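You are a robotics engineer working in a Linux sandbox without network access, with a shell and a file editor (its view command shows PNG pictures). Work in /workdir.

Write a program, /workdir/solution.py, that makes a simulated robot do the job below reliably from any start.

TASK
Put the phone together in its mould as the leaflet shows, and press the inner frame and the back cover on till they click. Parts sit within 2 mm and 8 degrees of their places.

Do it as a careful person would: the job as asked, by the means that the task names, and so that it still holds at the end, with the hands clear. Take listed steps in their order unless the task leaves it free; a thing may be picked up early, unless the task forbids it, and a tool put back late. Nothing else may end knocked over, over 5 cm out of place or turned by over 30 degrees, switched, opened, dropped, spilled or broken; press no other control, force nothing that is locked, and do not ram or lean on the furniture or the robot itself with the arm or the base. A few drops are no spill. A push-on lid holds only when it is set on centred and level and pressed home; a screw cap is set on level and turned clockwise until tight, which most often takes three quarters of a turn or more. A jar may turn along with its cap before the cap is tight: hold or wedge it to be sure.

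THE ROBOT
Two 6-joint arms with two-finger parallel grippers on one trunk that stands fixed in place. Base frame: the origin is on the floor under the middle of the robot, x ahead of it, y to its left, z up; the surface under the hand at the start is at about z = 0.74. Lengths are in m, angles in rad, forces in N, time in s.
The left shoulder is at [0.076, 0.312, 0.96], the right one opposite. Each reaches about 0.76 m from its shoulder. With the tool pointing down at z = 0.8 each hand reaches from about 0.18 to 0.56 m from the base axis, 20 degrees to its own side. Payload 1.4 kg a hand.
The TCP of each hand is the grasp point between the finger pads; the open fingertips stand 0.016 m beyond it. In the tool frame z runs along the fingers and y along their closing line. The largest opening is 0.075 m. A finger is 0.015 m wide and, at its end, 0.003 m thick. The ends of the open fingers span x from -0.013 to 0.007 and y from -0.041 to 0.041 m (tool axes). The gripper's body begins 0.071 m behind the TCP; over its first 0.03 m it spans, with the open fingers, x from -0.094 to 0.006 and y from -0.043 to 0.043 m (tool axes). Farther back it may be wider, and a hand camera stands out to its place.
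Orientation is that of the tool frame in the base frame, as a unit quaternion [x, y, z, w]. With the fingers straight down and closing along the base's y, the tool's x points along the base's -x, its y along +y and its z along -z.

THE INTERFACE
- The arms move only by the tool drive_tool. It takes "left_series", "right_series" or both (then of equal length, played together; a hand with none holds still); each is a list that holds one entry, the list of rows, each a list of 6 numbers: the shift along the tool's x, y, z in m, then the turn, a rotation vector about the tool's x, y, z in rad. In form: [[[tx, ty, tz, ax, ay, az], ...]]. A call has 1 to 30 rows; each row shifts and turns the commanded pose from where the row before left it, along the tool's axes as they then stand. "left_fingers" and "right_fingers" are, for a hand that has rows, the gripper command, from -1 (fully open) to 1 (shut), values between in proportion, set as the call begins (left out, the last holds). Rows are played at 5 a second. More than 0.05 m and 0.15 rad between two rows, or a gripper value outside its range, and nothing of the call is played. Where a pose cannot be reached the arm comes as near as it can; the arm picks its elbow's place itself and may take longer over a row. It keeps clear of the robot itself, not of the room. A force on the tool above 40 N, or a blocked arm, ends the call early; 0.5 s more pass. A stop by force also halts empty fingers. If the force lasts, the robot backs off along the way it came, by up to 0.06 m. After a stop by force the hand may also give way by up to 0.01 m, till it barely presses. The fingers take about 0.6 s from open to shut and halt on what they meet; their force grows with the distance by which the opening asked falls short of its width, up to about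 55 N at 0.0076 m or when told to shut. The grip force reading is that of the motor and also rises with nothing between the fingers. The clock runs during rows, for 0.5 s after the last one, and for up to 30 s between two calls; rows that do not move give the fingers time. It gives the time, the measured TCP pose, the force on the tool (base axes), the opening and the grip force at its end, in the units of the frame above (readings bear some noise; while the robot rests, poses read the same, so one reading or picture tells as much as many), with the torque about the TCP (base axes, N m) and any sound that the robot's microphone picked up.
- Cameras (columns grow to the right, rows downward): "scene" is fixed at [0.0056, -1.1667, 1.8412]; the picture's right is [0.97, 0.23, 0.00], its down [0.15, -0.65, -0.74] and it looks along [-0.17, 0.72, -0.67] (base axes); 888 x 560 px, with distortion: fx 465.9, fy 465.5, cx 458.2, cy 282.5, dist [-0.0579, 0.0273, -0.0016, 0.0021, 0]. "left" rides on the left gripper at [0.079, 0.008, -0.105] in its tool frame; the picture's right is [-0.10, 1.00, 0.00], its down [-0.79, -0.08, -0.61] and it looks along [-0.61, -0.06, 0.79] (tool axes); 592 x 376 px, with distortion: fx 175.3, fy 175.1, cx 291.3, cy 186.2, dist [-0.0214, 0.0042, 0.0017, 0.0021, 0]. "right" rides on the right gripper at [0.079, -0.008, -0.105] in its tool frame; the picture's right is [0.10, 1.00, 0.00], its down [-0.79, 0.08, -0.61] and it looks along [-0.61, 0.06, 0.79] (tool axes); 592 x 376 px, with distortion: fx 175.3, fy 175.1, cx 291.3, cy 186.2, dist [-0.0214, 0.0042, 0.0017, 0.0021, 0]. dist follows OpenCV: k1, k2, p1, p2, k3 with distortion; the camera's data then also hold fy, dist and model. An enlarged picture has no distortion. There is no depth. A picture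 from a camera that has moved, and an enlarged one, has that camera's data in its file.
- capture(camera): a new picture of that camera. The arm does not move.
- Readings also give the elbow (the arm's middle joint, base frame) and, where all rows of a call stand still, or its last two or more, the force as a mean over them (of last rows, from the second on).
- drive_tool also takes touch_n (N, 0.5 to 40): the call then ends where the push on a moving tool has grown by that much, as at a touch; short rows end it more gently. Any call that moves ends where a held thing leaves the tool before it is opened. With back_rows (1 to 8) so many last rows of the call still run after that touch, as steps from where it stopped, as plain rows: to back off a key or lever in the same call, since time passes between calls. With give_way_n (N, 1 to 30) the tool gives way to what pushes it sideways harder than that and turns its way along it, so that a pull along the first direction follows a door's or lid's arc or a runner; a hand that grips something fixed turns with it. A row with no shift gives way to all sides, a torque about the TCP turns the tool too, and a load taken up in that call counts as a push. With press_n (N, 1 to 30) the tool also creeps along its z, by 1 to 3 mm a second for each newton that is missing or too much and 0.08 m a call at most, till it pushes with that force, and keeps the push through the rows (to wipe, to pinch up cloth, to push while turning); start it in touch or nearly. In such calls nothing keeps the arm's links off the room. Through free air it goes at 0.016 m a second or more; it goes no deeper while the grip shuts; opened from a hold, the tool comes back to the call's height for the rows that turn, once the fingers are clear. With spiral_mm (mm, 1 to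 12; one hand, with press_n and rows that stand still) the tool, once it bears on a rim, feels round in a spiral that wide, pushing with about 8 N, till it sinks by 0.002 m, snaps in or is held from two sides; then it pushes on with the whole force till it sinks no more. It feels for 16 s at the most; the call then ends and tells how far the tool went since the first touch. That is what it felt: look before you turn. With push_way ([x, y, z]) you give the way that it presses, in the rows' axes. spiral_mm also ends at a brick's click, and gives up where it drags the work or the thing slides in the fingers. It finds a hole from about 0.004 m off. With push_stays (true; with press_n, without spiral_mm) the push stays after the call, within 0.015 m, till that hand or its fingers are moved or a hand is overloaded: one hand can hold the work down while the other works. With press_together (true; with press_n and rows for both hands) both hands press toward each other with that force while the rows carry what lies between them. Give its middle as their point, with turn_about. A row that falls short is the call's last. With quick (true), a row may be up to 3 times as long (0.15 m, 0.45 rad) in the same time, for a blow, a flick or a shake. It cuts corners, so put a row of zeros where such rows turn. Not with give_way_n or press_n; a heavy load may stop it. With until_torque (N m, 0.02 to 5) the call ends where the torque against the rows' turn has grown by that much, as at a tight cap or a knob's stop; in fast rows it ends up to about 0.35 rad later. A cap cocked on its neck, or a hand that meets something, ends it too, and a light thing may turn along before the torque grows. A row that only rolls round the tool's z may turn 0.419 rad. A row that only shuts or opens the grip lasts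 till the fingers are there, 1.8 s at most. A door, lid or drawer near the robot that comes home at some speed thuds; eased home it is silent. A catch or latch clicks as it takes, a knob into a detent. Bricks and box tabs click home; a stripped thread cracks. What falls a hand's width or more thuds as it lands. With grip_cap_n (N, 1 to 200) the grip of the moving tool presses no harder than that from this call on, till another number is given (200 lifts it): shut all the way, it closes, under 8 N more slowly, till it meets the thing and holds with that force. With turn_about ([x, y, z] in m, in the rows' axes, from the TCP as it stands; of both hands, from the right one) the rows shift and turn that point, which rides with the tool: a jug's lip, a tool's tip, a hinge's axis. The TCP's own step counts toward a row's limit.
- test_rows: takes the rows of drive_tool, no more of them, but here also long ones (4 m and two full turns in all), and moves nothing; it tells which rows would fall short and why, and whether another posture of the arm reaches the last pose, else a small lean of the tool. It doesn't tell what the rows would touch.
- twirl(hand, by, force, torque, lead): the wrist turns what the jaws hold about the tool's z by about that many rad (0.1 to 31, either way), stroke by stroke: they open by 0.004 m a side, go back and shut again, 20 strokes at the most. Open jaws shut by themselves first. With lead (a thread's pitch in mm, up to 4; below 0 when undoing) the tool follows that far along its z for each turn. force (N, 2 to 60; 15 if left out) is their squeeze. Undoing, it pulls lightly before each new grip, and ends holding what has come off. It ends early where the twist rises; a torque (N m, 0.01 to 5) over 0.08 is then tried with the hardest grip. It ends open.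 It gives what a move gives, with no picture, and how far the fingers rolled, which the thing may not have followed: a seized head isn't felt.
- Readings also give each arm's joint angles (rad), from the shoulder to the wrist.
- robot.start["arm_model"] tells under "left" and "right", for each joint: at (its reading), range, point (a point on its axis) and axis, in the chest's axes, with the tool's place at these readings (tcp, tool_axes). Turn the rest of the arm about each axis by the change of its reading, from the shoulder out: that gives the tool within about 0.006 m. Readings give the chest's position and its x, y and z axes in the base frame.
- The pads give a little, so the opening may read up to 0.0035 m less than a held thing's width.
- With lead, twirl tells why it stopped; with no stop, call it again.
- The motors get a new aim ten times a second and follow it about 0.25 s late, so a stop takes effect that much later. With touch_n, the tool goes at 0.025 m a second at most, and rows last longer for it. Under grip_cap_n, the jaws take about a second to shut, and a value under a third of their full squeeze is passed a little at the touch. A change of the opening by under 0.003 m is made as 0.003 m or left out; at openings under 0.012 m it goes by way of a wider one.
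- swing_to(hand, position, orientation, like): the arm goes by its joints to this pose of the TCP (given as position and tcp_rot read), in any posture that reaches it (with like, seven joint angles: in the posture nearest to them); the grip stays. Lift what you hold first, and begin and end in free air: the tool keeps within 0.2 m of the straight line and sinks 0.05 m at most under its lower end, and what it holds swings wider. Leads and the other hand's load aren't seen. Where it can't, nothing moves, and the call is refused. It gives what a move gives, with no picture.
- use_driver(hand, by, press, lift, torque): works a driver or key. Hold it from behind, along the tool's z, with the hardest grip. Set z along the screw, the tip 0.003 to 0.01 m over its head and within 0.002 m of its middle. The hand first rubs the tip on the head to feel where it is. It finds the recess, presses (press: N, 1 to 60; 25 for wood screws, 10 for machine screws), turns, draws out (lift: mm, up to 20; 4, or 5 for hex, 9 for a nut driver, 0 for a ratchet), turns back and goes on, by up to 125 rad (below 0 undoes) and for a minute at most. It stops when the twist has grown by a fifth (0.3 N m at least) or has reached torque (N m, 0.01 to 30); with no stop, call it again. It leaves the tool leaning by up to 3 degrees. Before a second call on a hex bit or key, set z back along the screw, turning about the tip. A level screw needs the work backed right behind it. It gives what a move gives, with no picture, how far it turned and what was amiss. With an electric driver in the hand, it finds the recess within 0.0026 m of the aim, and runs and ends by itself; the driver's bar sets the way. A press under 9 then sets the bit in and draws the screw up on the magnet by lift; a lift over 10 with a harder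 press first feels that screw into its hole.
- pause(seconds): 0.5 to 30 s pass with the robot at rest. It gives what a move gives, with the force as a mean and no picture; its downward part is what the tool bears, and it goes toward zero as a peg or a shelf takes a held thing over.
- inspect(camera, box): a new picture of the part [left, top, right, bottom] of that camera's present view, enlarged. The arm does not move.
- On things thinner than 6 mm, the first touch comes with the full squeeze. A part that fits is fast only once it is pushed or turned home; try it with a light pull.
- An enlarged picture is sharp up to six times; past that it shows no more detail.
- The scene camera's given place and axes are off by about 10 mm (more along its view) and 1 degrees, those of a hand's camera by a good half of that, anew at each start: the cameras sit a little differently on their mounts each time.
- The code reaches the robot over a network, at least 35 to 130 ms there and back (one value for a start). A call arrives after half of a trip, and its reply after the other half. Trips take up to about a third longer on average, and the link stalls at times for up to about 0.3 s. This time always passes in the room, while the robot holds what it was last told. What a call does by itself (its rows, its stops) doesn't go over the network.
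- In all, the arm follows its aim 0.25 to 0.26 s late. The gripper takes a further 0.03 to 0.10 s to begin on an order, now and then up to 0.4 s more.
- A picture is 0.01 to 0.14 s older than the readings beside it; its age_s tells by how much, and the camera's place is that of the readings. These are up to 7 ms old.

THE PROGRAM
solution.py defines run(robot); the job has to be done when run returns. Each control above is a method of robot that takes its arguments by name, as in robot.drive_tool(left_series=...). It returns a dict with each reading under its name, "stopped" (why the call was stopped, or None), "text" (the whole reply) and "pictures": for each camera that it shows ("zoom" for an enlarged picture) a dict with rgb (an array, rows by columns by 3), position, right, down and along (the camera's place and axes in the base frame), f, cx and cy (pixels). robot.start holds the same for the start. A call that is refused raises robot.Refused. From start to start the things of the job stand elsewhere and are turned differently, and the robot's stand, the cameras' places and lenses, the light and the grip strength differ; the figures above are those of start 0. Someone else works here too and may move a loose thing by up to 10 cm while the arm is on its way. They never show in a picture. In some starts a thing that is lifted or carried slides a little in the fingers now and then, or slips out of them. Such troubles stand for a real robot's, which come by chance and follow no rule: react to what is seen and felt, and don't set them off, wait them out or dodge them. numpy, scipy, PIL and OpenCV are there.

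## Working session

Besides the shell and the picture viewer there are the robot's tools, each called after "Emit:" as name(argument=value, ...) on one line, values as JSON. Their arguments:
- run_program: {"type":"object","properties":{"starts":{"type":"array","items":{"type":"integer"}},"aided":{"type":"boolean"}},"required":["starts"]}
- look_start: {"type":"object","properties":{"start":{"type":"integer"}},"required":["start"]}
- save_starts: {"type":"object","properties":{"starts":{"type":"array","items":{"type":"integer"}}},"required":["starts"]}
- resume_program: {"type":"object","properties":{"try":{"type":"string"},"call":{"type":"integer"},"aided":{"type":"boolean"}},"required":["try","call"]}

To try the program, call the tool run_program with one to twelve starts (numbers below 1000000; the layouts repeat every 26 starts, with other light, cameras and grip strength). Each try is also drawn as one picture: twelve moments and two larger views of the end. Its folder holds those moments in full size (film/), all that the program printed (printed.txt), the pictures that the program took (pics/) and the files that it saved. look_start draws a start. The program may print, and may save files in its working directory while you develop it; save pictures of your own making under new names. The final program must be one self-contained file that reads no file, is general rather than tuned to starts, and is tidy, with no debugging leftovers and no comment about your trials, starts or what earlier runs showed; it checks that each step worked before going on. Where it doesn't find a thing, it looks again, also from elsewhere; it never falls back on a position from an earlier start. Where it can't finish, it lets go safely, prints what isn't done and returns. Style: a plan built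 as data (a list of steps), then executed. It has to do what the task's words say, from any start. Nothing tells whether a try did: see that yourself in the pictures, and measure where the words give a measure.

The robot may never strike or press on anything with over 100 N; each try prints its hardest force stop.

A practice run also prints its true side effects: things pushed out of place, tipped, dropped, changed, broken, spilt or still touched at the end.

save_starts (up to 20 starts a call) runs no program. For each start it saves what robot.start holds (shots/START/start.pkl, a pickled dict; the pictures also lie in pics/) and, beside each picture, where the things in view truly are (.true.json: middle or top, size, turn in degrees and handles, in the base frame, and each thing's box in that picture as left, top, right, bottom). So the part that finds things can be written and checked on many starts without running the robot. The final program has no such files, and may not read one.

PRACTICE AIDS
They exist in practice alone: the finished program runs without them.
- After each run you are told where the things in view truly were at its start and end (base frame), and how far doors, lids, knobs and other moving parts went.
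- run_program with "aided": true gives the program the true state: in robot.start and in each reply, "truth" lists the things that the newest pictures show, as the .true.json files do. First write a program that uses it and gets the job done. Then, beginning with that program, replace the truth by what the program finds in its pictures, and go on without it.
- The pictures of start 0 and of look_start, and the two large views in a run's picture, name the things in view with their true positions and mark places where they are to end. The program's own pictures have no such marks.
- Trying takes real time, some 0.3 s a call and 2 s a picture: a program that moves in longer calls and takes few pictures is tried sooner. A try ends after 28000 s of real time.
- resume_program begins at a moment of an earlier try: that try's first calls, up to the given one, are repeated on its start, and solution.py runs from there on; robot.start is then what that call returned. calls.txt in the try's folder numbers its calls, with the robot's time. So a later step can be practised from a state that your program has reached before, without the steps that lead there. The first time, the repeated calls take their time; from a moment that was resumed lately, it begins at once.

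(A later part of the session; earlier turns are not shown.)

```bash
cd /workdir; cat src/50_bench.py
```

```text
# ---------------------------------------------------------------- the bench as the cameras see it

TRANSIT = 21.0    # the height at which the fingertips pass over everything on the mat


def raised(T, height):
    return pose((0, 0, height)) @ T


def levelled(T, z):
    return flat(*T[:2, 3], z, yaw_of(T))


def lies_flat(part, T):
    return np.abs(T[2, :2]) @ part.size[:2] < 1.5


class Bench:
    """Keeps track of the arms, the mould and the parts."""
    SPOTS = [[(0, 0), (-140, 0), (140, 0)], [(-190, -90), (0, -90), (190, -90)], [(190, 90), (0, 90), (-190, 90)]]

    def __init__(self, robot):
        self.robot, self.belief = robot, Belief()
        self.poses = self.belief.poses
        self.belief.put("mat", np.eye(4), np.zeros(6))
        self.mats = self.find_mats()
        self.arms = [Arm(robot, side, self.mats[0]) for side in ("right", "left")]
        self.active, self.mould_known, self.stocked = None, False, False
        self.loose, self.fitted, self.stands, self.setbacks = set(), set(), {}, 0
        # The part in the active hand, where and how it was taken, its pose in the tool's frame, and how it then looked.
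        self.held = self.taken_at = self.grip = self.in_hand = self.held_view = None

    @property
    def mould(self):
        return self.poses["mould"]

    @property
    def mould_edges(self):
        return MOULD + chassis_edges(self.fitted)

    def seat(self, part):
        return self.mould @ part.seat

    def over_mould(self, point, margin=0.0):
        return self.mould_known and (np.abs(carry(inv(self.mould), point)[:2]) < (75 + margin, 34 + margin)).all()

    def known_parts(self):
        return {part: self.seat(part) if part in self.fitted else self.poses[part]
                for part in PARTS if part in self.fitted | self.loose}

    def part_solids(self, without=None):
        return [part.solid @ inv(T) for part, T in self.known_parts().items() if part is not without]

    def obstacles(self, without=None):
        stands = [block(0, 0, *np.multiply(part.size[:2], 0.75), MAT - PEDESTAL, 0) @ inv(T) for part, T in self.stands.items()]
        return GROUND + stands + placed(WALLS + GUIDES, self.mould) + self.part_solids(without)

    # -- taking bearings

    def find_mats(self):
        """Rough work frames from the first pictures, the likeliest first."""
        found = []
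        for name, data in self.robot.start["pictures"].items():
            eye = from_axes([data["right"], data["down"], data["along"]], 1000 * np.array(data["position"]))
            solids = [] if name == "scene" else placed(hand_solids(WIDEST), inv(camera_mount(name)))
            found.append(Sight([Picture(data)], inv(eye), solids).locate(
                MAT_EDGE, MAT_PAINT, np.array([450.0, 0]), 420, 740 - TABLE, np.arange(-np.pi, 0, 3 * DEG), 0.08)[0])
        return [f.T for f in sorted(found, key=lambda f: -f.share)]

    def acquire(self, arm):
        """Finds the mat with this arm's camera, and how that camera sits."""
        for point, frame in itertools.product(((0, 0), (70, -40), (-70, -40), (0, 60)), self.mats):
            arm.errors = Errors(arm.chain, frame)
            arm.go(self.viewpoint(arm, point, 150))
            arm.calibrated = arm.calibrated or arm.calibrate()
            self.clear_view()
            eye = inv(arm.tool @ arm.mount)
            sight = Sight([arm.picture(carry(eye, area(-330, 330, -220, 220, MAT)))], eye, self.blinds())
            rough = sight.locate(MAT_EDGE, MAT_PAINT, np.zeros(2), 150, 0, np.arange(-20, 21) * DEG, 0.12)[0].T
            starts = [rough @ pose((x, y, 0)) for x in range(-70, 71, 35) for y in (-35, 0, 35)] + [np.eye(4)]
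            found = max((sight.fit(MAT_EDGE, T, [30, 30, 10, 0.04, 0.04, 0.1], narrowing(25, 0.8), grain=0.5)
                         for T in starts), key=lambda f: f.count)
            if arm.calibrated and found.share > 0.85 and found.count > 150:
                self.mats.insert(0, levelled(frame @ found.T, frame[2, 3]))
                for other in self.arms:
                    other.errors = other.errors if other.sighted else Errors(other.chain, self.mats[0])
                arm.sighted = True
                self.belief.reset(arm, Errors.DOUBT)
                self.belief.expect(arm, "mat")
                self.belief.learn(arm, "mat", arm.mount @ eye @ found.T, found.doubt)
                return
        raise Trouble("the mat was not found")

    def lose_track(self):
        """Gives up the places of the things on the mat or, if none are left to give up, that of the mat."""
        if not self.loose and not self.mould_known:
            for arm in self.arms:
                arm.sighted = False
        self.loose, self.mould_known, self.stocked = set(), False, False

    def clear_view(self):
        if not self.held:
            self.active.fingers(WIDEST)

    def blinds(self):
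        """What hides things from the active camera, in its frame."""
        arm = self.active
        return arm.solids + (placed([hull(self.held.box(0.8))], inv(arm.mount) @ self.in_hand) if self.held else [])

    def shown(self, thing, model, camera=None):
        """What the active camera, where it is or at another pose, would see of a thing's edges."""
        arm, T = self.active, self.poses[thing]
        camera = arm.tool @ arm.mount if camera is None else camera
        eye = camera[:3, 3]
        points = carry(T, model.seen_from(carry(inv(T), eye)))
        guides = placed(GUIDES, self.mould) if self.mould_known else []
        seen = carry(inv(camera), points)
        return model[arm.in_view(seen) & ~hidden(seen, np.zeros(3), self.blinds())
                     & ~hidden(points, eye, guides, -0.3) & ~hidden(points, eye, self.part_solids(thing), 0.7)]

    def observe(self, sight, thing, model, reach, grain=0.1, share=0.6, shift=0.0):
        """Corrects the belief and the sight by a thing that shows where it is due, or a shift from there, if it does."""
        if len(model.cues) < 12:
            return False
        arm, T = self.active, self.poses[thing]
        doubt = self.belief.expect(arm, thing)
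        if shift:
            found = sight.seek(model, T, doubt, reach, grain, shift)
        else:
            found = sight.fit(model, T, doubt, narrowing(reach), grain=grain)
        if found.share < share or found.count < 12:
            return False
        self.belief.learn(arm, thing, arm.mount @ sight.T @ found.T, found.doubt)
        sight.T = inv(arm.tool @ arm.mount)
        return True

    def sight(self, points, details):
        """Pictures of some points together, and of further sets of points enlarged."""
        arm = self.active
        if len(points) < 25:
            raise Trouble("the camera has nothing to take its bearings from")
        eye = inv(arm.tool @ arm.mount)
        return Sight([arm.picture(carry(eye, p), 6) for p in (points, *details)], eye, self.blinds())

    def orient(self, sight, thing, models, reach, grain, shift):
        """Observes a thing that gives the hand its bearings, by one of its models, with more and more doubt in the arm's readings."""
        for more, share in ((0, 0.62), (2, 0.55), (6, 0.45)):
            self.belief.blur(self.active, np.r_[more * Errors.BACKLASH, np.zeros(len(Errors.DOUBT) - 6)])
            if any(self.observe(sight, thing, model, reach, grain, share, shift) for model in models):
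                return True
        return False

    def bearings_by_mould(self, details):
        model = self.shown("mould", self.mould_edges)
        sight = self.sight(carry(self.mould, model.corners[:, 0]), details)
        if not self.orient(sight, "mould", [model], 1, 0.1, 2):
            self.mould_known = False
            raise Trouble("the mould is not where it was")
        return sight

    def reconcile(self, sight, thing, model, grain):
        """Observes the mat or the mould as if the one had been shifted on the other. The doubt stays only if that fits."""
        kept = self.belief.P.copy()
        self.belief.blur(*((self.active, Errors.SHIFTED) if thing == "mat" else (thing, (2, 2, 0, 0, 0, 0.015))))
        if not self.observe(sight, thing, model, 1.2, grain, 0.78, 1):
            self.belief.P = kept

    def bearings_by_mat(self, details, target):
        """Fits the mat and what lies on it as one, and then each thing by itself. Parts seen at a low slant are left out."""
        eye = (self.active.tool @ self.active.mount)[:3, 3]
        near = [part for part in PARTS if part in self.loose and unit(eye - self.poses[part][:3, 3])[2] > 0.6]
        marks = [("mat", MAT_EDGE, 0.5)] + [("mould", MOULD, 0.25)] * self.mould_known
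        marks += [(part, part.edges.thinned(20 + int(sum(part.size) / 2)), 0.35) for part in near]
        models = [self.shown(thing, model).moved(self.poses[thing]) for thing, model, _ in marks]
        sight = self.sight(join(models).corners[:, 0], details)
        if not self.orient(sight, "mat", [join(models), join(models[:1 + self.mould_known])], 2, 0.6, 1):
            self.lose_track()
            raise Trouble("the things on the mat are not where they were")
        for thing, model, grain in marks:
            if thing in self.loose:
                self.belief.blur(thing, (0.1, 0.1, 0, 0, 0, 0.002))
            model = self.shown(thing, model)
            if thing is not target and not self.observe(sight, thing, model, 1.2, grain, 0.65) and thing not in self.loose:
                self.reconcile(sight, thing, model, grain)
        self.observe(sight, "mat", self.shown("mat", RULER), 1.2, 0.25, 0.65)
        return sight

    def look(self, *details, target=None, reach=3.0):
        """Takes the active hand's bearings, and those of a part that lies within reach of its pose."""
        arm = self.active
        self.belief.blur(arm, arm.errors.drift(arm.q))
        if target:
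            details = [carry(self.poses[target], target.box(reach + 2))]
        middle = details[0].mean(0) if details else arm.tip
        by_mould = self.over_mould(middle, 17) and arm.tip[2] < 80
        if self.mould_known:
            self.belief.blur("mould", (0.06, 0.06, 0, 0, 0, 0.0005))
        sight = self.bearings_by_mould(details) if by_mould else self.bearings_by_mat(details, target)
        if target:
            model = self.shown(target, target.marks if self.over_mould(middle) else target.edges)
            if not self.observe(sight, target, model, 1, 0.15, 0.75, reach / 3):
                self.belief.blur(target, (2, 2, 0, 0, 0, 0.06 if target.symmetry else 0))
                if not self.observe(sight, target, model, 1, 0.15, 0.55, reach / 3):
                    self.loose.discard(target)
                    self.fitted.discard(target)
                    raise Trouble(f"the {target.name} is not where it was")
        sight.solids = arm.solids
        return sight

    def suppose(self, part, T, shift, height, tilt, turn):
        """Starts afresh on a part's pose, with these doubts."""
        self.belief.put(part, T, [shift, shift, height, tilt, tilt, turn if part.symmetry else 0])

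    # -- getting about

    @property
    def transit(self):
        return TRANSIT + 5 * bool(self.held)

    def at_transit(self, tool):
        return raised(tool, self.transit - carry(tool, (0, 0, TIP))[2])

    def use(self, arm):
        if arm is not self.active:
            self.park()
            self.active = arm
        if not arm.sighted:
            self.acquire(arm)
        return arm

    def park(self):
        arm, self.active = self.active, None
        if arm:
            if arm.sighted:
                self.rise(arm, 70)
            rest = arm.chain.solve(pose((250, np.sign(arm.chain.points[0, 1]) * 440, 970)) @ DOWN)
            arm.follow(arm.path(arm.q, rest, 40))

    def rise(self, arm, height):
        """Straight up, till the fingertips are at least at this height."""
        if arm.tip[2] < height - 3:
            first = [raised(arm.tool, k) for k in (1.5, 4, 8) if arm.tip[2] + k < min(height - 2, 18)]
            arm.go(*map(arm.within_reach, first + [raised(arm.tool, height - arm.tip[2])]), step=15)

    def travel(self, goal):
        """Up, across and down to a tool pose."""
        arm = self.active
        tip = carry(goal, (0, 0, TIP))
        if np.linalg.norm(tip[:2] - arm.tip[:2]) > 6 or np.linalg.norm(twist(inv(goal) @ arm.tool)[3:]) > 0.1:
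            self.rise(arm, self.transit)
            arm.go(arm.within_reach(raised(goal, max(self.transit - tip[2], 0))), arch=0.2)
            if tip[2] >= self.transit - 3:
                return
        arm.go(goal, step=7)

    def viewpoint(self, arm, point, height):
        """A tool pose with the fingertips at this height from which the camera sees a point steeply, clear of the fingers."""
        axis = carry(inv(arm.errors.frame()), arm.chain.points[0])[:2]
        out = np.array(point[:2]) - axis
        for tilt in np.arange(0, 40, 2) * DEG:
            lean = pose((0, 0, height), (0, -tilt, 0)) @ pose((0, 0, TIP)) @ DOWN
            x, _, z = (lean @ arm.mount)[:3, 3]
            distance = max(np.linalg.norm(out) - x - z * np.tan(22 * DEG + tilt), 200)
            T = flat(*(axis + unit(out) * distance), 0, np.arctan2(out[1], out[0])) @ lean
            if distance < 400 or arm.strain(T) < 5:
                break
        return arm.within_reach(T)

    def nearest_arm(self, point):
        spot = carry(self.mats[0], (*point[:2], 0))
        return min(self.arms, key=lambda arm: np.linalg.norm((spot - arm.chain.points[0])[:2]) - 40 * (arm is self.active))

    # -- finding things

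    def survey(self, x, y):
        """A sight of the bench round a point, with that point. It also finds the mould, if that is wanted and there."""
        arm = self.use(self.active if self.held else self.nearest_arm((x, y)))
        self.travel(self.viewpoint(arm, (x, y), 150))
        self.clear_view()
        sight = self.look(*[area(x, x + 115 * a, y, y + 125 * b, PEDESTAL, 2) for a, b in CORNERS])
        if not self.mould_known:
            self.spot_mould(sight, np.array([x, y], float))
        return sight, np.array([x, y], float)

    def spot_mould(self, sight, middle):
        fits, doubt = [], [10, 10, 1, 0.005, 0.005, 0.1]
        rough = sight.locate(PLATE, PLATE_PAINT, middle, 170, 0, np.arange(-np.pi / 2, np.pi / 2, 2 * DEG), 0.3)[0].T
        for T in (rough, rough @ flat(0, 0, 0, np.pi)):
            T = sight.fit(MOULD, T, doubt, narrowing(5, 0.8)).T
            fits.append(sight.fit(self.mould_edges, T, doubt, (0.7, 0.5, 0.4)))
        if "mould" in self.poses:
            best = max(fits, key=lambda f: np.cos(yaw_of(f.T) - yaw_of(self.mould)))
        else:
            best = max(fits, key=lambda f: f.count)
        if best.count > 150:
            self.belief.put("mould", levelled(best.T, 0), [3, 3, 0, 0, 0, 0.02])
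            self.mould_known = self.observe(sight, "mould", self.shown("mould", MOULD), 2, 0.2, shift=1)

    def find_mould(self):
        for spot in ((0, 0), (-90, -30), (90, -30), (0, 70), (0, -90)):
            if not self.mould_known:
                self.survey(*spot)
        if not self.mould_known:
            raise Trouble("the mould was not found")

    def candidates(self, part, surveys, turn, height):
        """Where the part may lie, the likeliest first. Its turn and height may be off from those on its stand by so much."""
        model, found = part.edges, []
        scale = np.clip(30 / model.radius, 0.5, 1.8)
        step, turn = 1.5 / scale / model.radius, min(turn, np.pi / part.symmetry) if part.symmetry else 0
        yaws = yaw_of(self.mould) + np.arange(-turn, turn + step / 2, step)
        paint = part.paint + [(BLUE, ring(part.size[0] + 7, part.size[1] + 7, 0))]
        for (sight, middle), corner in itertools.product(surveys, CORNERS):
            found += [(sight, f) for f in sight.locate(model, paint, middle + 60 * np.array(corner), 62, PEDESTAL, yaws, scale)]
        others = [T[:2, 3] for other, T in self.known_parts().items() if other is not part]
        found = [(sight, f) for sight, f in found if all(np.linalg.norm(f.T[:2, 3] - other) > 5 for other in others)]
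        fits = []
        for sight, rough in sorted(found, key=lambda pair: -pair[1].share)[:8]:
            ray = rough.T[:3, :3].T @ unit(sight.eye - rough.T[:3, 3])
            along = np.r_[ray * height / ray[2], 0, 0, 0]
            doubt = covariance([1.2, 1.2, 0.1, 0.005, 0.005, 0.05 if part.symmetry else 1e-4]) + np.outer(along, along)
            fine = sight.seek(model, rough.T, doubt, 1)
            if all(np.linalg.norm(fine.T[:2, 3] - f.T[:2, 3]) > 3 for f in fits):
                fits.append(Fit(fine.T, (rough.share + fine.share) / 2))
        return sorted(fits, key=lambda f: -f.share)

    def take_stock(self):
        """Finds the mould, and the parts that lie on their stands."""
        surveys = [self.survey(*spot) for spot in self.SPOTS[0]]
        self.find_mould()
        for part in sorted(set(PARTS) - self.fitted, key=lambda part: -np.prod(part.size)):
            for found in self.candidates(part, surveys, 12 * DEG, 0.3)[:1]:
                T = levelled(found.T, PEDESTAL)
                if found.share > 0.6 and np.linalg.norm((self.stands.setdefault(part, T) - T)[:2, 3]) < 5:
                    self.suppose(part, T, 1, 0, 0, 0.03)
                    self.loose.add(part)
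        self.stocked = True

    def find(self, part):
        """Looks for a part that may lie anyhow: first round where it was last, then all over the mat."""
        last, barren = [[self.poses[part][:2, 3]]] if part in self.poses else [], []
        for spots in last + self.SPOTS:
            surveys = [self.survey(*spot) for spot in spots]
            self.find_mould()
            for found in self.candidates(part, surveys, np.pi, 6)[:2]:
                if found.share > 0.45 and all(np.linalg.norm(found.T[:2, 3] - spot) > 4 for spot in barren):
                    barren.append(found.T[:2, 3])
                    if self.confirm(part, found.T):
                        return
        raise Trouble(f"the {part.name} was not found")

    def confirm(self, part, T):
        """Whether a close look bears out that the part lies near T; if so, it is taken to lie where it was seen."""
        self.suppose(part, T, 2.5, 5, 0.08, 0.05)
        try:
            T = self.examine(part, 4)
        except Trouble:
            return False
        w, h = np.array(part.size[:2]) / 2
        sunk = lift_over(carry(T, [part.top]), GROUND + placed(WALLS, self.mould) + self.part_solids(part), 0, 0) > 0
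        afloat = T[2, 3] > PEDESTAL + 2 and lift_over(carry(T, area(-w, w, -h, h, 0, 9)), self.obstacles(part), 1, 2.5) <= 0
        if sunk or afloat:
            return False
        level = min((TABLE, MAT, PEDESTAL, 0), key=lambda z: abs(z - T[2, 3]))
        if abs(level - T[2, 3]) < 1.4 and lies_flat(part, T):
            self.suppose(part, levelled(T, level), 1, 0, 0, 0.02)
        self.loose.add(part)
        return True

    def examine(self, part, reach):
        """Measures a part from two sides."""
        middle = self.poses[part][:3, 3]
        if not self.active or np.linalg.norm(self.active.tip[:2] - middle[:2]) > max(part.size) / 2 + 8:
            self.travel(self.viewpoint(self.use(self.nearest_arm(middle)), middle, TRANSIT + 10))
        arm = self.active
        self.rise(arm, TRANSIT)
        arm.fingers(WIDEST)
        first = unit(self.look(target=part, reach=reach).eye - middle)

        def worth(T):
            camera = T @ arm.mount
            count = len(self.shown(part, part.marks.thinned(30), camera).cues)
            bearings = len(self.shown("mould", MOULD, camera).cues) if self.over_mould(middle) else 1
            ray = unit(camera[:3, 3] - middle)
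            return count * bearings * ray[2] * min(np.linalg.norm(ray - first), 0.45) * (arm.room(T) > 0.1)
        ways = [(70 * np.cos(a), 70 * np.sin(a), 0) for a in np.arange(0, 360, 30) * DEG]
        self.travel(max((pose(way) @ arm.tool for way in ways), key=worth))
        self.look(target=part, reach=reach / 2)
        return self.poses[part]
```

```bash
cd /workdir; cat src/60_job.py
```

```text
# ---------------------------------------------------------------- handling the parts

@dataclass
class Grip:
    """In a part's frame: spot, level between the fingertips with y across the jaws, and the tool's pose there."""
    spot: np.ndarray
    tool: np.ndarray
    width: float
    depth: float
    cost: float
    arm: Arm = None


def leaning(pitch, roll=0.0, width=0.0):
    """A tool pose over the origin that leans forward and aside, with the higher fingertip level with it."""
    return (pose((8 * np.sin(pitch), 0, FRONT * np.sin(pitch) - width / 2 * abs(np.sin(roll))), (roll, 0, 0))
            @ pose(turn=(0, -pitch, 0)) @ pose((0, 0, TIP)) @ DOWN)


def lean_cost(degrees):
    return 0.06 * degrees + 0.004 * degrees ** 2


def grips(part):
    """All ways of taking a part, each with how awkward it is."""
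    for (rank, (x, y, *size, low, top)), quarter in itertools.product(enumerate(part.holds), range(4)):
        length, width = size[quarter % 2], size[1 - quarter % 2]
        if width > WIDEST - 4.5 or rank and quarter % 2 == 0:
            continue
        for pitch, roll in itertools.product(range(0, 37, 3), (0, -2, 2, -4, 4) if width > 50 else (0,)):
            lean = leaning(pitch * DEG, roll * DEG, width)
            for share in np.arange(-4, 6 if 20 < length < 30 and pitch < 15 else 5) / 10:
                spot = flat(x, y, low, quarter * np.pi / 2) @ pose((share * length, 0, 0))
                cost = lean_cost(pitch) + 0.5 * abs(roll) + 6 * abs(share) + (width > 69) + 4 * rank
                yield Grip(spot, spot @ lean, width, top - low, cost)


class Hands(Bench):
    """Carries out the steps. Each goes on from wherever an earlier attempt at it has left things."""
    SPARE = 4.0    # the least by which the fingers open wider than a part that they go for

    # -- choosing a grip

    def lying(self, part):
        """The pose of a loose part, without a tilt that is too slight to be sure of."""
        T = self.poses[part]
        return levelled(T, T[2, 3]) if lies_flat(part, T) else T

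    def lift_at_part(self, part, grip, spare, solids):
        points = finger_points(grip.width, min(grip.width + spare, WIDEST))
        return lift_over(carry(self.lying(part) @ grip.tool, points), solids, 0.5, 0.35)

    def lift_at(self, T, tool, width, spare, solids):
        """How far above a pose the fingers can open round a part. tool: their pose in the part's frame."""
        points = finger_points(width, min(width + spare, WIDEST))
        return lift_over(carry(T @ tool, points), solids, 0.6, 0.3)

    def choose_grip(self, part, goal):
        """The least awkward way to take a part and bring it to a pose."""
        options, solids = [], self.obstacles(part)
        for grip in grips(part):
            lift = self.lift_at_part(part, grip, self.SPARE, solids)
            if grip.depth - lift > 0.7:
                grip.spot, grip.tool = raised(grip.spot, lift), raised(grip.tool, lift)
                grip.cost += 4 * lift + max(self.lift_at(goal, grip.tool, grip.width, 2.5, solids), part.hover)
                options.append(grip)
        best = Grip(None, None, 0, 0, np.inf)
        for grip, arm in itertools.product(sorted(options, key=lambda grip: grip.cost), self.arms):
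            cost = grip.cost + 0.3 * (arm is not self.active)
            for T, weight, bend in ((self.lying(part), 0.6, 1.15 if part.small else 0.85), (goal, 1, 0.85)):
                if cost + 2 < best.cost:
                    cost += weight * arm.strain(raised(T @ grip.tool, 12), bend)
                else:
                    cost = np.inf
            if cost < best.cost:
                best = replace(grip, cost=cost, arm=arm)
        if not best.arm:
            self.loose.remove(part)
            raise Trouble(f"there is no way to take the {part.name}")
        return best

    # -- taking and putting

    def home_in(self, aim, points, tolerance, look, openings=()):
        """Hops till a look bears out that points lie within tolerance of where they belong. aim() gives the pose that
        is wanted for their frame, and how that frame rides with the tool. Of two openings, the wide one is for
        the hops and the narrow one for the end; it is set here because moving the fingers may jolt the arm."""
        arm = self.active

        def miss():
            goal, riding = aim()
            return (np.abs(carry(inv(goal) @ arm.tool @ riding, points) - points) / tolerance).max()

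        def wanted(height):
            goal, riding = aim()
            return raised(goal, height) @ inv(riding)
        arm.go(wanted(8), step=7)
        arm.take_aim()
        arm.hop(wanted(4))
        look()
        for count in range(48):
            arm.hop(wanted(0))
            limit = 1 + count / 70
            if miss() < limit or count % 10 == 9:
                look()
                if miss() > 1.25 * limit:
                    continue
                if openings:
                    arm.fingers(min(openings))
                if miss() < 1.5 * limit:
                    return
                arm.fingers(max(openings))
        raise Trouble("the hand did not come to rest where it should")

    def pick(self, part, goal):
        grip, solids = self.choose_grip(part, goal), self.obstacles(part)
        arm, tips = self.use(grip.arm), inv(grip.tool) @ grip.spot
        self.travel(self.at_transit(self.lying(part) @ grip.tool))
        spare = next((s for s in (20, 14, 10, 7) if self.lift_at_part(part, grip, s + 3, solids) < 0.1), self.SPARE)
        openings = np.minimum(grip.width + np.array([spare, self.SPARE if part.small else spare]), WIDEST).tolist()
        arm.fingers(max(openings))
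        self.look(target=part, reach=5)
        self.home_in(lambda: (self.lying(part) @ grip.spot, tips), area(-3, 3, -grip.width / 2, grip.width / 2, 0, 2),
                     (1.1 + grip.width / 50, 0.8 + grip.width / 100, 0.5), lambda: self.look(target=part), openings)
        T, before = self.lying(part), arm.tip
        self.loose.remove(part)
        self.stands.setdefault(part, T)
        arm.grip((6,) if part.small else (6, 25))
        if abs(arm.opening + 1 - grip.width) > 1.5:
            raise Trouble(f"the fingers did not shut on the {part.name}")
        self.suppose_gripped(part, T, grip, arm.tip - before)
        sight = self.look(target=part)
        too_high = (inv(self.poses[part] @ grip.spot) @ arm.tool @ tips)[2, 3]
        if not part.small and not -2 < too_high < grip.depth - 0.45:
            raise Trouble(f"the fingers have a poor hold on the {part.name}")
        self.held, self.taken_at, self.grip, self.in_hand = part, T, grip, inv(arm.tool) @ self.poses[part]
        self.held_view = self.view_of_held(sight).T

    def suppose_gripped(self, part, T, grip, move):
        """Where a part is once the jaws have shut. They centre it and may flick it up and tilt it, but they hardly
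        shift it along their pads. It may or may not have gone along with a move that the hand made meanwhile."""
        span = min(part.size[:2])
        rise, tilt = min(8 / span, 0.7), min(1 / span, 0.08) if lies_flat(part, T) else 0.08
        axes = np.kron(np.eye(2), grip.spot[:3, :3])
        doubt = axes @ covariance([0.25, 1, 1.7 * rise, tilt, tilt, 0.03 if part.symmetry else 0]) @ axes.T
        along, middle = np.r_[move @ T[:3, :3] / 2, 0, 0, 0], np.eye(6)
        middle[0, 4], middle[1, 3] = -part.size[2] / 2, part.size[2] / 2
        self.belief.put(part, pose(move / 2 + (0, 0, rise)) @ T, middle @ doubt @ middle.T + np.outer(along, along))

    def view_of_held(self, sight):
        """How the held part seems to have slid and turned about the fingertips."""
        tips = pose((0, 0, TIP))
        model, T = self.held.marks.moved(inv(tips) @ self.in_hand), self.active.tool @ tips
        found = sight.seek(model, T, [1.2, 0.05, 1.2, 0.002, 0.03, 0.002], 0.8)
        return replace(found, T=inv(T) @ found.T)

    def see_held(self):
        """Takes bearings, and keeps track of the part in the fingers."""
        tips = pose((0, 0, TIP))
        sight = self.look(carry(self.active.tool @ self.in_hand, self.held.box(4)))
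        found = self.view_of_held(sight)
        if found.share < 0.45 or not self.holding():
            raise Trouble(f"the {self.held.name} has slipped")
        change = found.T @ inv(self.held_view)
        doubt = 2 * found.doubt + covariance([0.1, 0.1, 0.1, 0.005, 0.005, 0.005])
        if twist(change) @ np.linalg.solve(doubt, twist(change)) > 16:
            self.in_hand = tips @ change @ inv(tips) @ self.in_hand
            self.held_view = self.view_of_held(sight).T

    def holding(self):
        return abs(self.active.opening + 1 - self.grip.width) < 2

    def righted(self):
        """The held part's pose in the tool's frame. A small one counts as untilted, as it rights itself when let go."""
        tilt = twist(self.grip.tool @ self.in_hand)[3:] * (1, 1, 0)
        return self.in_hand @ about(np.eye(4), (0, 0, self.held.size[2] / 2), -tilt.clip(-0.15, 0.15) * self.held.small)

    def set_down(self, target, hover, tolerance):
        """Lets the held part go as low over the pose target() as the fingers allow, but no lower than hover."""
        part, width = self.held, self.grip.width
        self.travel(self.at_transit(target() @ inv(self.righted())))
        self.see_held()

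        def lift(spare=2.5):
            return max(self.lift_at(target(), inv(self.righted()), width, spare, self.obstacles(part)), hover)
        self.home_in(lambda: (raised(target(), lift() + 0.3), self.righted()), part.box()[:4], tolerance, self.see_held)
        self.let_go(next((spare for spare in (8, 5) if lift(spare + 2) <= lift()), 2))

    def place(self, part):
        self.set_down(lambda: self.seat(part), part.hover, (0.8, 0.8, 1.3) if part.proud else (0.45, 0.45, 1.0))
        self.fitted.add(part)

    def let_go(self, spare):
        self.poses[self.held], self.held = self.active.tool @ self.in_hand, None
        self.active.fingers(min(np.ceil(self.grip.width + spare), WIDEST))

    def put_down(self, T):
        self.set_down(lambda: T, 0.7, (1, 1, 1.2))
        self.rise(self.active, TRANSIT)

    # -- seeing parts home

    def offset(self, part):
        """Measures a part in the mould: its pose relative to its seat."""
        self.suppose(part, raised(self.seat(part), part.proud), 1, 1,
                     min(2 / min(part.size[:2]), 0.15), min(1 / max(part.size), 0.06))
        T = self.examine(part, 3)
        return inv(self.seat(part)) @ T

    def bear_on(self, part, point, opening, forces, least_pitch):
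        """Sets the fingertips on a point in the frame of a part's seat, and pushes with forces given in that frame."""
        options, guides = [], placed(GUIDES, self.mould)
        for arm, quarter, pitch in itertools.product(self.arms, range(0, 4, 2 if opening else 1), range(least_pitch, 34, 3)):
            tool = flat(*point, quarter * np.pi / 2) @ pose((FRONT - 8 * np.sin(pitch * DEG), 0, 0)) @ leaning(pitch * DEG)
            T = self.seat(part) @ tool
            cost = lean_cost(pitch) + arm.strain(raised(T, 12)) + 0.3 * (arm is not self.active)
            options.append((cost + 5 * lift_over(carry(T, finger_points(opening, opening)), guides, 0.8, 0.5), arm, tool))
        _, arm, tool = min(options, key=lambda option: option[0])
        self.use(arm)
        self.travel(self.at_transit(self.seat(part) @ tool))
        arm.fingers(opening)
        self.look()
        touch = inv(tool) @ pose(point)
        self.home_in(lambda: (self.seat(part) @ pose(np.add(point, (0, 0, 1.5))), touch),
                     area(0, 0, -opening / 2, opening / 2, 0, 2), (1, 0.8, 1.5), self.look)
        arm.go(raised(self.seat(part) @ tool, -1), step=1.5, free=False)
        arm.push(carry(self.seat(part), point), np.array(forces) @ self.mould[:3, :3].T)
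        self.rise(arm, TRANSIT)

    def coax(self, part, offset):
        """With the shut fingers on its top, slides a part that rests on something toward its seat."""
        way = unit(part.shy - offset[:2, 3])
        self.bear_on(part, carry(offset, part.top), 0, [(0, 0, -5), (*(4.5 * way), -6), (0, 0, -7), (0, 0, 1)], 9)

    def secure(self, part):
        """Makes sure that a part that was let go over its place lies in it."""
        for attempt in range(3):
            offset, corners = self.offset(part), part.box()[:4]
            moved = carry(offset, corners) - corners - (0, 0, part.proud)
            aside, above = np.abs(moved[:, :2]).max(), moved[:, 2].max()
            limits = np.array((1.5, 0.7 + 0.25 * self.setbacks) if part.proud else (1.1, 1.1)) * (1 + 0.12 * attempt)
            if ((aside, above) < limits).all():
                return
            if aside > 5 or attempt == 2:
                break
            self.coax(part, offset)
        self.fitted.remove(part)
        self.loose.add(part)
        raise (Setback if part is FRAME else Trouble)(f"the {part.name} does not lie in its place")

    def latched(self, lid):
        return sum(arm.clicks for arm in self.arms) > LIDS.index(lid)

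    # -- the steps

    def do(self, step):
        if not self.stocked and not self.held:
            self.take_stock()
        self.find_mould()
        step.action(self, *step.arguments)

    def lay(self, part):
        if part not in self.known_parts() and part is not self.held:
            self.find(part)
            if np.abs(carry(inv(self.seat(part)) @ self.poses[part], part.box()) - part.box()).max() < 4:
                self.loose.remove(part)
                self.fitted.add(part)
        if part in self.loose:
            self.pick(part, self.seat(part))
        if part is self.held:
            self.place(part)
        self.secure(part)

    def check(self, *parts):
        """Looks once more at parts that lie in the mould, and sees to those that no longer seem to be in place."""
        points = np.concatenate([carry(self.seat(part), part.box(3)) for part in parts])
        self.travel(self.viewpoint(self.use(self.nearest_arm(points.mean(0))), points.mean(0), 45))
        self.active.fingers(WIDEST)
        sight = self.look(points)
        for part in parts:
            found = sight.seek(part.marks, self.seat(part), [0.8, 0.8, 0.05, 0.005, 0.005, 0.02 if part.symmetry else 1e-4], 0.8)
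            if part not in self.fitted or found.share < 0.55 or np.abs((found.T - self.seat(part))[:2, 3]).max() > 1.2:
                self.lay(part)

    def nudge(self, part, way):
        """Slides a part within the play of its pocket."""
        way = unit(np.array(way))
        for attempt in range(3):
            offset = self.offset(part)
            if offset[:2, 3] @ way > 0.4 - 0.15 * attempt:
                return
            self.bear_on(part, carry(offset, part.top), 0, [(0, 0, -4), (*(4.5 * way), -5), (*(2 * way), 5)], 9)
        self.secure(part)

    def press(self, lid, opening):
        """Presses the frame or the cover on in its middle, with the fingers so far apart."""
        for attempt in range(3):
            if attempt or lid not in self.fitted:
                self.lay(lid)
            self.bear_on(lid, (0, 0, lid.size[2] + lid.proud), opening, [(0, 0, -force) for force in (16, 24, 30, 34, 0)], 0)
            if self.latched(lid):
                return
            if lid is COVER and not self.latched(FRAME):
                break
        raise Setback(f"the {lid.name} does not hold")

    def take_off(self, lid):
        """Takes the frame or the cover out of the mould, if it lies there."""
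        for part in self.fitted.intersection(LIDS):
            if not self.latched(part):
                self.suppose(part, raised(self.seat(part), part.proud), 1, 0.5, 0.01, 0.01)
                self.fitted.remove(part)
                self.loose.add(part)
        if lid not in self.loose and lid is not self.held:
            self.find(lid)
        if lid in self.loose and self.over_mould(self.poses[lid][:3, 3]):
            self.pick(lid, self.stands[lid])
        if lid is self.held:
            self.put_down(self.stands[lid])
            self.find(lid)

    def finish(self):
        self.park()
        if not self.latched(COVER):
            raise Setback("the phone has come open again")

    def recover(self, attempt):
        """Gets the active hand clear after trouble. It keeps a part that is still in its grip, but not for long."""
        arm = self.active
        if not arm or not arm.sighted:
            return
        if self.held and not self.holding():
            self.let_go(self.SPARE)
        if not self.held and arm.tip[2] < TRANSIT - 3 and arm.opening > 3:
            arm.fingers(min(arm.opening + 4, WIDEST))
        self.rise(arm, TRANSIT)
        if self.held and attempt % 3 == 2:
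            self.put_down(self.taken_at)


# ---------------------------------------------------------------- the job

@dataclass
class Step:
    text: str
    action: object
    arguments: tuple = ()
    unless: Part = FRAME    # the step is left out once this has latched


FILLING = [Step(f"lay the {part.name} in", Hands.lay, (part,)) for part in INNER_PARTS]
CLOSING = [
    Step("check the parts at the camera end", Hands.check, tuple(part for part in INNER_PARTS if part.place[0] > 0)),
    Step("check the other parts", Hands.check, tuple(part for part in INNER_PARTS if part.place[0] < 0)),
    Step("nudge the loudspeaker clear of the frame's corner", Hands.nudge, (LOUDSPEAKER, (1, 1))),
    Step("lay the inner frame on", Hands.lay, (FRAME,)),
    Step("press the inner frame on", Hands.press, (FRAME, 63.5)),
    Step("lay the back cover on", Hands.lay, (COVER,), COVER),
    Step("press the back cover on", Hands.press, (COVER, 0), COVER),
    Step("take the hands away", Hands.finish, (), None),
]
REOPENING = [Step(f"take the {lid.name} off again", Hands.take_off, (lid,), lid) for lid in (COVER, FRAME)]
ATTEMPTS, SETBACKS = 9, 4


def trouble_with(robot, action, *arguments):
    """Does something, and returns what went wrong with it, if anything."""
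    try:
        action(*arguments)
    except (Trouble, robot.Refused, np.linalg.LinAlgError) as trouble:
        print("Trouble:", trouble)
        return trouble
    return None


def execute(robot, hands, plan):
    """Works through a plan, and returns the steps that could not be done."""
    attempt = 0
    while plan and attempt < ATTEMPTS:
        step = plan[0]
        needed = not (step.unless and hands.latched(step.unless))
        trouble = trouble_with(robot, hands.do, step) if needed else None
        if trouble is None:
            plan, attempt = plan[1:], 0
        elif isinstance(trouble, Setback) and hands.setbacks < SETBACKS:
            plan, attempt = REOPENING + CLOSING, 0
            hands.setbacks += 1
        else:
            trouble_with(robot, hands.recover, attempt)
            attempt += 1
    return plan


def run(robot):
    hands = Hands(robot)
    for arm in hands.arms:
        hands.active = arm
        trouble_with(robot, hands.park)
    left = execute(robot, hands, FILLING + CLOSING)
    if hands.held and trouble_with(robot, hands.put_down, hands.taken_at) and hands.held:
        trouble_with(robot, hands.let_go, 8)
    trouble_with(robot, hands.park)
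    print("Not done: " + "; ".join(step.text for step in left) if left else "The phone is put together.")
```

```bash
cd /workdir; grep -n "L1[89] \|L2[0-5] \|TROUBLE\|AIM" runs/066_start261/log.txt | head -30; sed -n 1,200p src/90_dev.py
```

```text
1:  AIM right c 0
2:  AIM left c 1
23:  AIM right c 40
33:  AIM right c 56
51:  AIM left c 94
61:  AIM left c 112
70:TROUBLE the mould is not where it was c 127
72:  AIM left c 128
73:TROUBLE the things on the mat are not where they were c 134
94:  AIM left c 164
105:  AIM right c 188
115:  AIM right c 204
132:  AIM right c 236
142:  AIM right c 252
156:  AIM right c 274
166:  AIM right c 291
180:  AIM right c 317
190:  AIM right c 334
204:  AIM left c 358
214:  AIM left c 374
228:  AIM left c 395
238:  AIM left c 411
252:  AIM left c 430
262:  AIM left c 447
294:  AIM left c 481
305:  AIM left c 503
315:  AIM left c 519
330:  AIM left c 551
339:  AIM right c 567
349:  AIM right c 583



import pickle, time, traceback, copy, base64, zlib
np.set_printoptions(precision=2, suppress=True, linewidth=220)
D6 = np.array([1, 1, 1, 1 / DEG, 1 / DEG, 1 / DEG])
LOG, LOOKS, CALLS, FITS, BENCH, PENDING = [], [], [0], [None], [None], []


def show(w):
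    if isinstance(w, (float, np.floating)):
        return "%.2f" % w
    if isinstance(w, np.ndarray) and w.shape == (6,):
        return "[" + " ".join("%.2f" % v for v in w * D6) + "]"
    if isinstance(w, (list, tuple)):
        return "(" + " ".join(show(v) for v in w) + ")"
    if isinstance(w, Part):
        return w.name
    return str(w)


def note(*words):
    LOG.append(" ".join(show(w) for w in words))
    with open("log.txt", "a") as f:
        f.write(LOG[-1] + "\n")


def around(cls, name):
    def deco(f):
        if hasattr(cls, name):
            inner = getattr(cls, name)
            setattr(cls, name, functools.wraps(inner)(lambda self, *a, **k: f(lambda: inner(self, *a, **k), self, *a, **k)))
    return deco


@around(Sight, "fit")
def _(call, self, model, *a, **k):
    found = call()
    FITS[0] = (model, found, self.T.copy())
    return found


@around(Sight, "seek")
def _(call, self, model, *a, **k):
    found = call()
    FITS[0] = (model, found, self.T.copy())
    return found


@around(Bench, "__init__")
def _(call, self, robot):
    BENCH[0] = self
    call()


@around(Bench, "sight")
def _(call, self, *a):
    sight, arm = call(), self.active
    LOOKS.append(dict(T=sight.T.copy(), solids=sight.solids, pictures=[
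        dict(f=p.f, cx=p.centre[0], cy=p.centre[1], png=cv2.imencode(".jpg", p.rgb.astype(np.uint8), [cv2.IMWRITE_JPEG_QUALITY, 96, cv2.IMWRITE_JPEG_SAMPLING_FACTOR, cv2.IMWRITE_JPEG_SAMPLING_FACTOR_444])[1]) for p in sight.pictures],
        mount=arm.mount, side=arm.side, opening=arm.opening, q=arm.q, held=self.held and self.held.name, in_hand=self.in_hand,
        fits=[], fitted=[p.name for p in self.fitted], loose={p.name: self.poses[p] for p in self.loose}, call=CALLS[0]))
    return sight


def keep_fit(name, ok=True):
    if FITS[0] and LOOKS:
        model, found, eye = FITS[0]
        LOOKS[-1]["fits"].append(dict(name=name, ok=ok, model={k: v.astype(np.float32) if v.dtype == float else v for k, v in vars(model).items()} if name not in ("mat", "mould") else None,
                                      found=vars(found), eye=eye))


@around(Bench, "observe")
def _(call, self, sight, thing, model, *a, **k):
    FITS[0] = None
    ok = call()
    if FITS[0]:
        f = FITS[0][1]
        target = isinstance(thing, Part) and len(a) == 4
        if target or not isinstance(thing, Part):
            keep_fit(show(thing), ok)
            name = show(thing)[:3]
            if thing == "mat":
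                name = "rul" if (model.cues == STROKE).all() else "mat" if (model.cues == COOL).all() else "all"
            elif thing == "mould" and not (model.cues == WARM).any():
                name = "cha"
            PENDING.append("%s%s %.2f/%d" % ("" if ok else "!", name, f.share, f.count) + (" " + show(twist(self.poses[thing] if ok else f.T)) if target else ""))
        else:
            PENDING.append("+" if ok else "-")
    return ok


@around(Bench, "look")
def _(call, self, *a, **k):
    arm = self.active
    before, mould = arm.tip, self.poses.get("mould")
    PENDING.clear()
    try:
        return call()
    finally:
        moved = np.linalg.norm((self.mould - mould)[:2, 3]) if mould is not None else 0
        if LOOKS:
            LOOKS[-1].update(tool=arm.tool, mould=self.poses.get("mould"))
        note(f"  L{len(LOOKS) - 1}{arm.side[0]} t{NOW[0]:.0f} c{CALLS[0]} tip", arm.tip.round(1), "d", (arm.tip - before).round(1), " ".join(PENDING).replace("+ ", "+").replace("- ", "-"), "MOULD MOVED %.1f" % moved if moved > .4 else "")


@around(Bench, "acquire")
def _(call, self, arm):
    call()
    note("acquire", arm.side, twist(inv(camera_mount(arm.side)) @ arm.mount), twist(arm.errors.frame()), "c", CALLS[0])


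@around(Bench, "spot_mould")
def _(call, self, *a):
    call()
    note("MOULD", self.mould_known, twist(self.mould) if self.mould_known else "")


@around(Bench, "candidates")
def _(call, self, part, *a):
    found = call()
    note("cand", part, [(f.share, *f.T[:3, 3], yaw_of(f.T) / DEG) for f in found[:3]])
    return found


@around(Hands, "choose_grip")
def _(call, self, part, goal):
    t = time.process_time()
    grip = call()
    lean = twist(inv(grip.spot) @ grip.tool @ DOWN) * D6
    elbows = [grip.arm.errors.posture(T @ grip.tool)[2] for T in (self.lying(part), goal)]
    note("PICK", part, grip.arm.side, "spot", twist(grip.spot), "roll/pitch", lean[3:5].round(0), "elbows", elbows, "cost", grip.cost, "cpu", time.process_time() - t, "c", CALLS[0])
    self.dev_grip = (part, grip)
    return grip


@around(Arm, "fingers")
def _(call, self, opening):
    call()
    if abs(self.opening - opening) > 1:
        note("  FINGERS", opening, "got", self.opening, "c", CALLS[0])


@around(Arm, "grip")
def _(call, self, forces):
    b = BENCH[0]
    part, grip = b.dev_grip
    miss = twist(inv(b.lying(part) @ grip.spot) @ self.tool @ inv(grip.tool) @ grip.spot)
    before = self.tip
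    call()
    note("  CLOSED at", miss, "opening", self.opening, "of", grip.width, "kick", (self.tip - before).round(1))


@around(Hands, "let_go")
def _(call, self, spare):
    note("  RELEASE", self.held, twist(inv(self.seat(self.held)) @ self.active.tool @ self.righted()), "spare", spare, "c", CALLS[0])
    before = self.active.tip
    call()
    LOG[-1] += ""
    note("     kick", (self.active.tip - before).round(1))


HOPS = []


@around(Arm, "hop")
def _(call, self, T):
    call()
    tips = pose((0, 0, TIP))
    HOPS.append((CALLS[0], self.side, self.q, self.posture(T), self.bias, (self.tool @ tips - T @ tips)[:3, 3]))


@around(Hands, "home_in")
def _(call, self, *a):
    n = len(HOPS)
    try:
        call()
    finally:
        e = np.array([h[-1] for h in HOPS[n:]]).reshape(-1, 3)
        note("  HOPS", len(e), "first", e[:1].round(1).ravel(), "rms", np.sqrt((e[1:] ** 2).mean(0)).round(1) if len(e) > 1 else "", "bias", str((self.active.bias / DEG).round(1)))


@around(Arm, "push")
def _(call, self, *a):
    c = CALLS[0]
    call()
    note("  PUSH clicks", self.clicks, "calls", CALLS[0] - c, "tip", self.tip.round(1))


@around(Arm, "take_aim")
def _(call, self):
    note("  AIM", self.side, "c", CALLS[0])
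    call()


@around(Hands, "view_of_held")
def _(call, self, sight):
    f = call()
    keep_fit("held")
    note("     held %.2f/%d" % (f.share, f.count), self.active.opening, twist(f.T), "to seat", twist(inv(self.seat(self.held)) @ self.active.tool @ self.in_hand))
```

```bash
cd /workdir; grep -c . runs/066_start261/calls.txt; for d in runs/065_* runs/066_*; do echo $d; grep -h "^Trouble" $d/printed.txt; done
```

```text
616
runs/065_start216
runs/065_start220
Trouble: the back cover does not lie in its place
runs/065_start222
runs/065_start224
Trouble: the battery was not found
Trouble: the fingers have a poor hold on the battery
runs/065_start225
Trouble: the fingers have a poor hold on the inner frame
runs/065_start226
Trouble: the fingers did not shut on the selfie camera
Trouble: the fingers have a poor hold on the inner frame
runs/065_start227
Trouble: the small camera is not where it was
Trouble: there is no way to take the back cover
Trouble: there is no way to take the back cover
Trouble: there is no way to take the back cover
Trouble: there is no way to take the back cover
Trouble: there is no way to take the back cover
Trouble: there is no way to take the back cover
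Trouble: there is no way to take the back cover
Trouble: there is no way to take the back cover
Trouble: there is no way to take the back cover
runs/065_start228
Trouble: the fingers have a poor hold on the inner frame
runs/065_start231
runs/065_start232
Trouble: the mould is not where it was
runs/066_start261
Trouble: the mould is not where it was
Trouble: the things on the mat are not where they were
runs/066_start262
Trouble: the back cover is not where it was
runs/066_start265
Trouble: the fingers have a poor hold on the battery
Trouble: the fingers have a poor hold on the battery
runs/066_start267
runs/066_start270
runs/066_start271
runs/066_start273
runs/066_start278
Trouble: the things on the mat are not where they were
runs/066_start279
Trouble: the fingers have a poor hold on the logic board
Trouble: the small camera is not where it was
Trouble: the earpiece does not lie in its place
Trouble: there is no way to take the earpiece
runs/066_start281
Trouble: the inner frame does not lie in its place
runs/066_start282
Trouble: the things on the mat are not where they were
runs/066_start285
Trouble: the inner frame is not where it was
```

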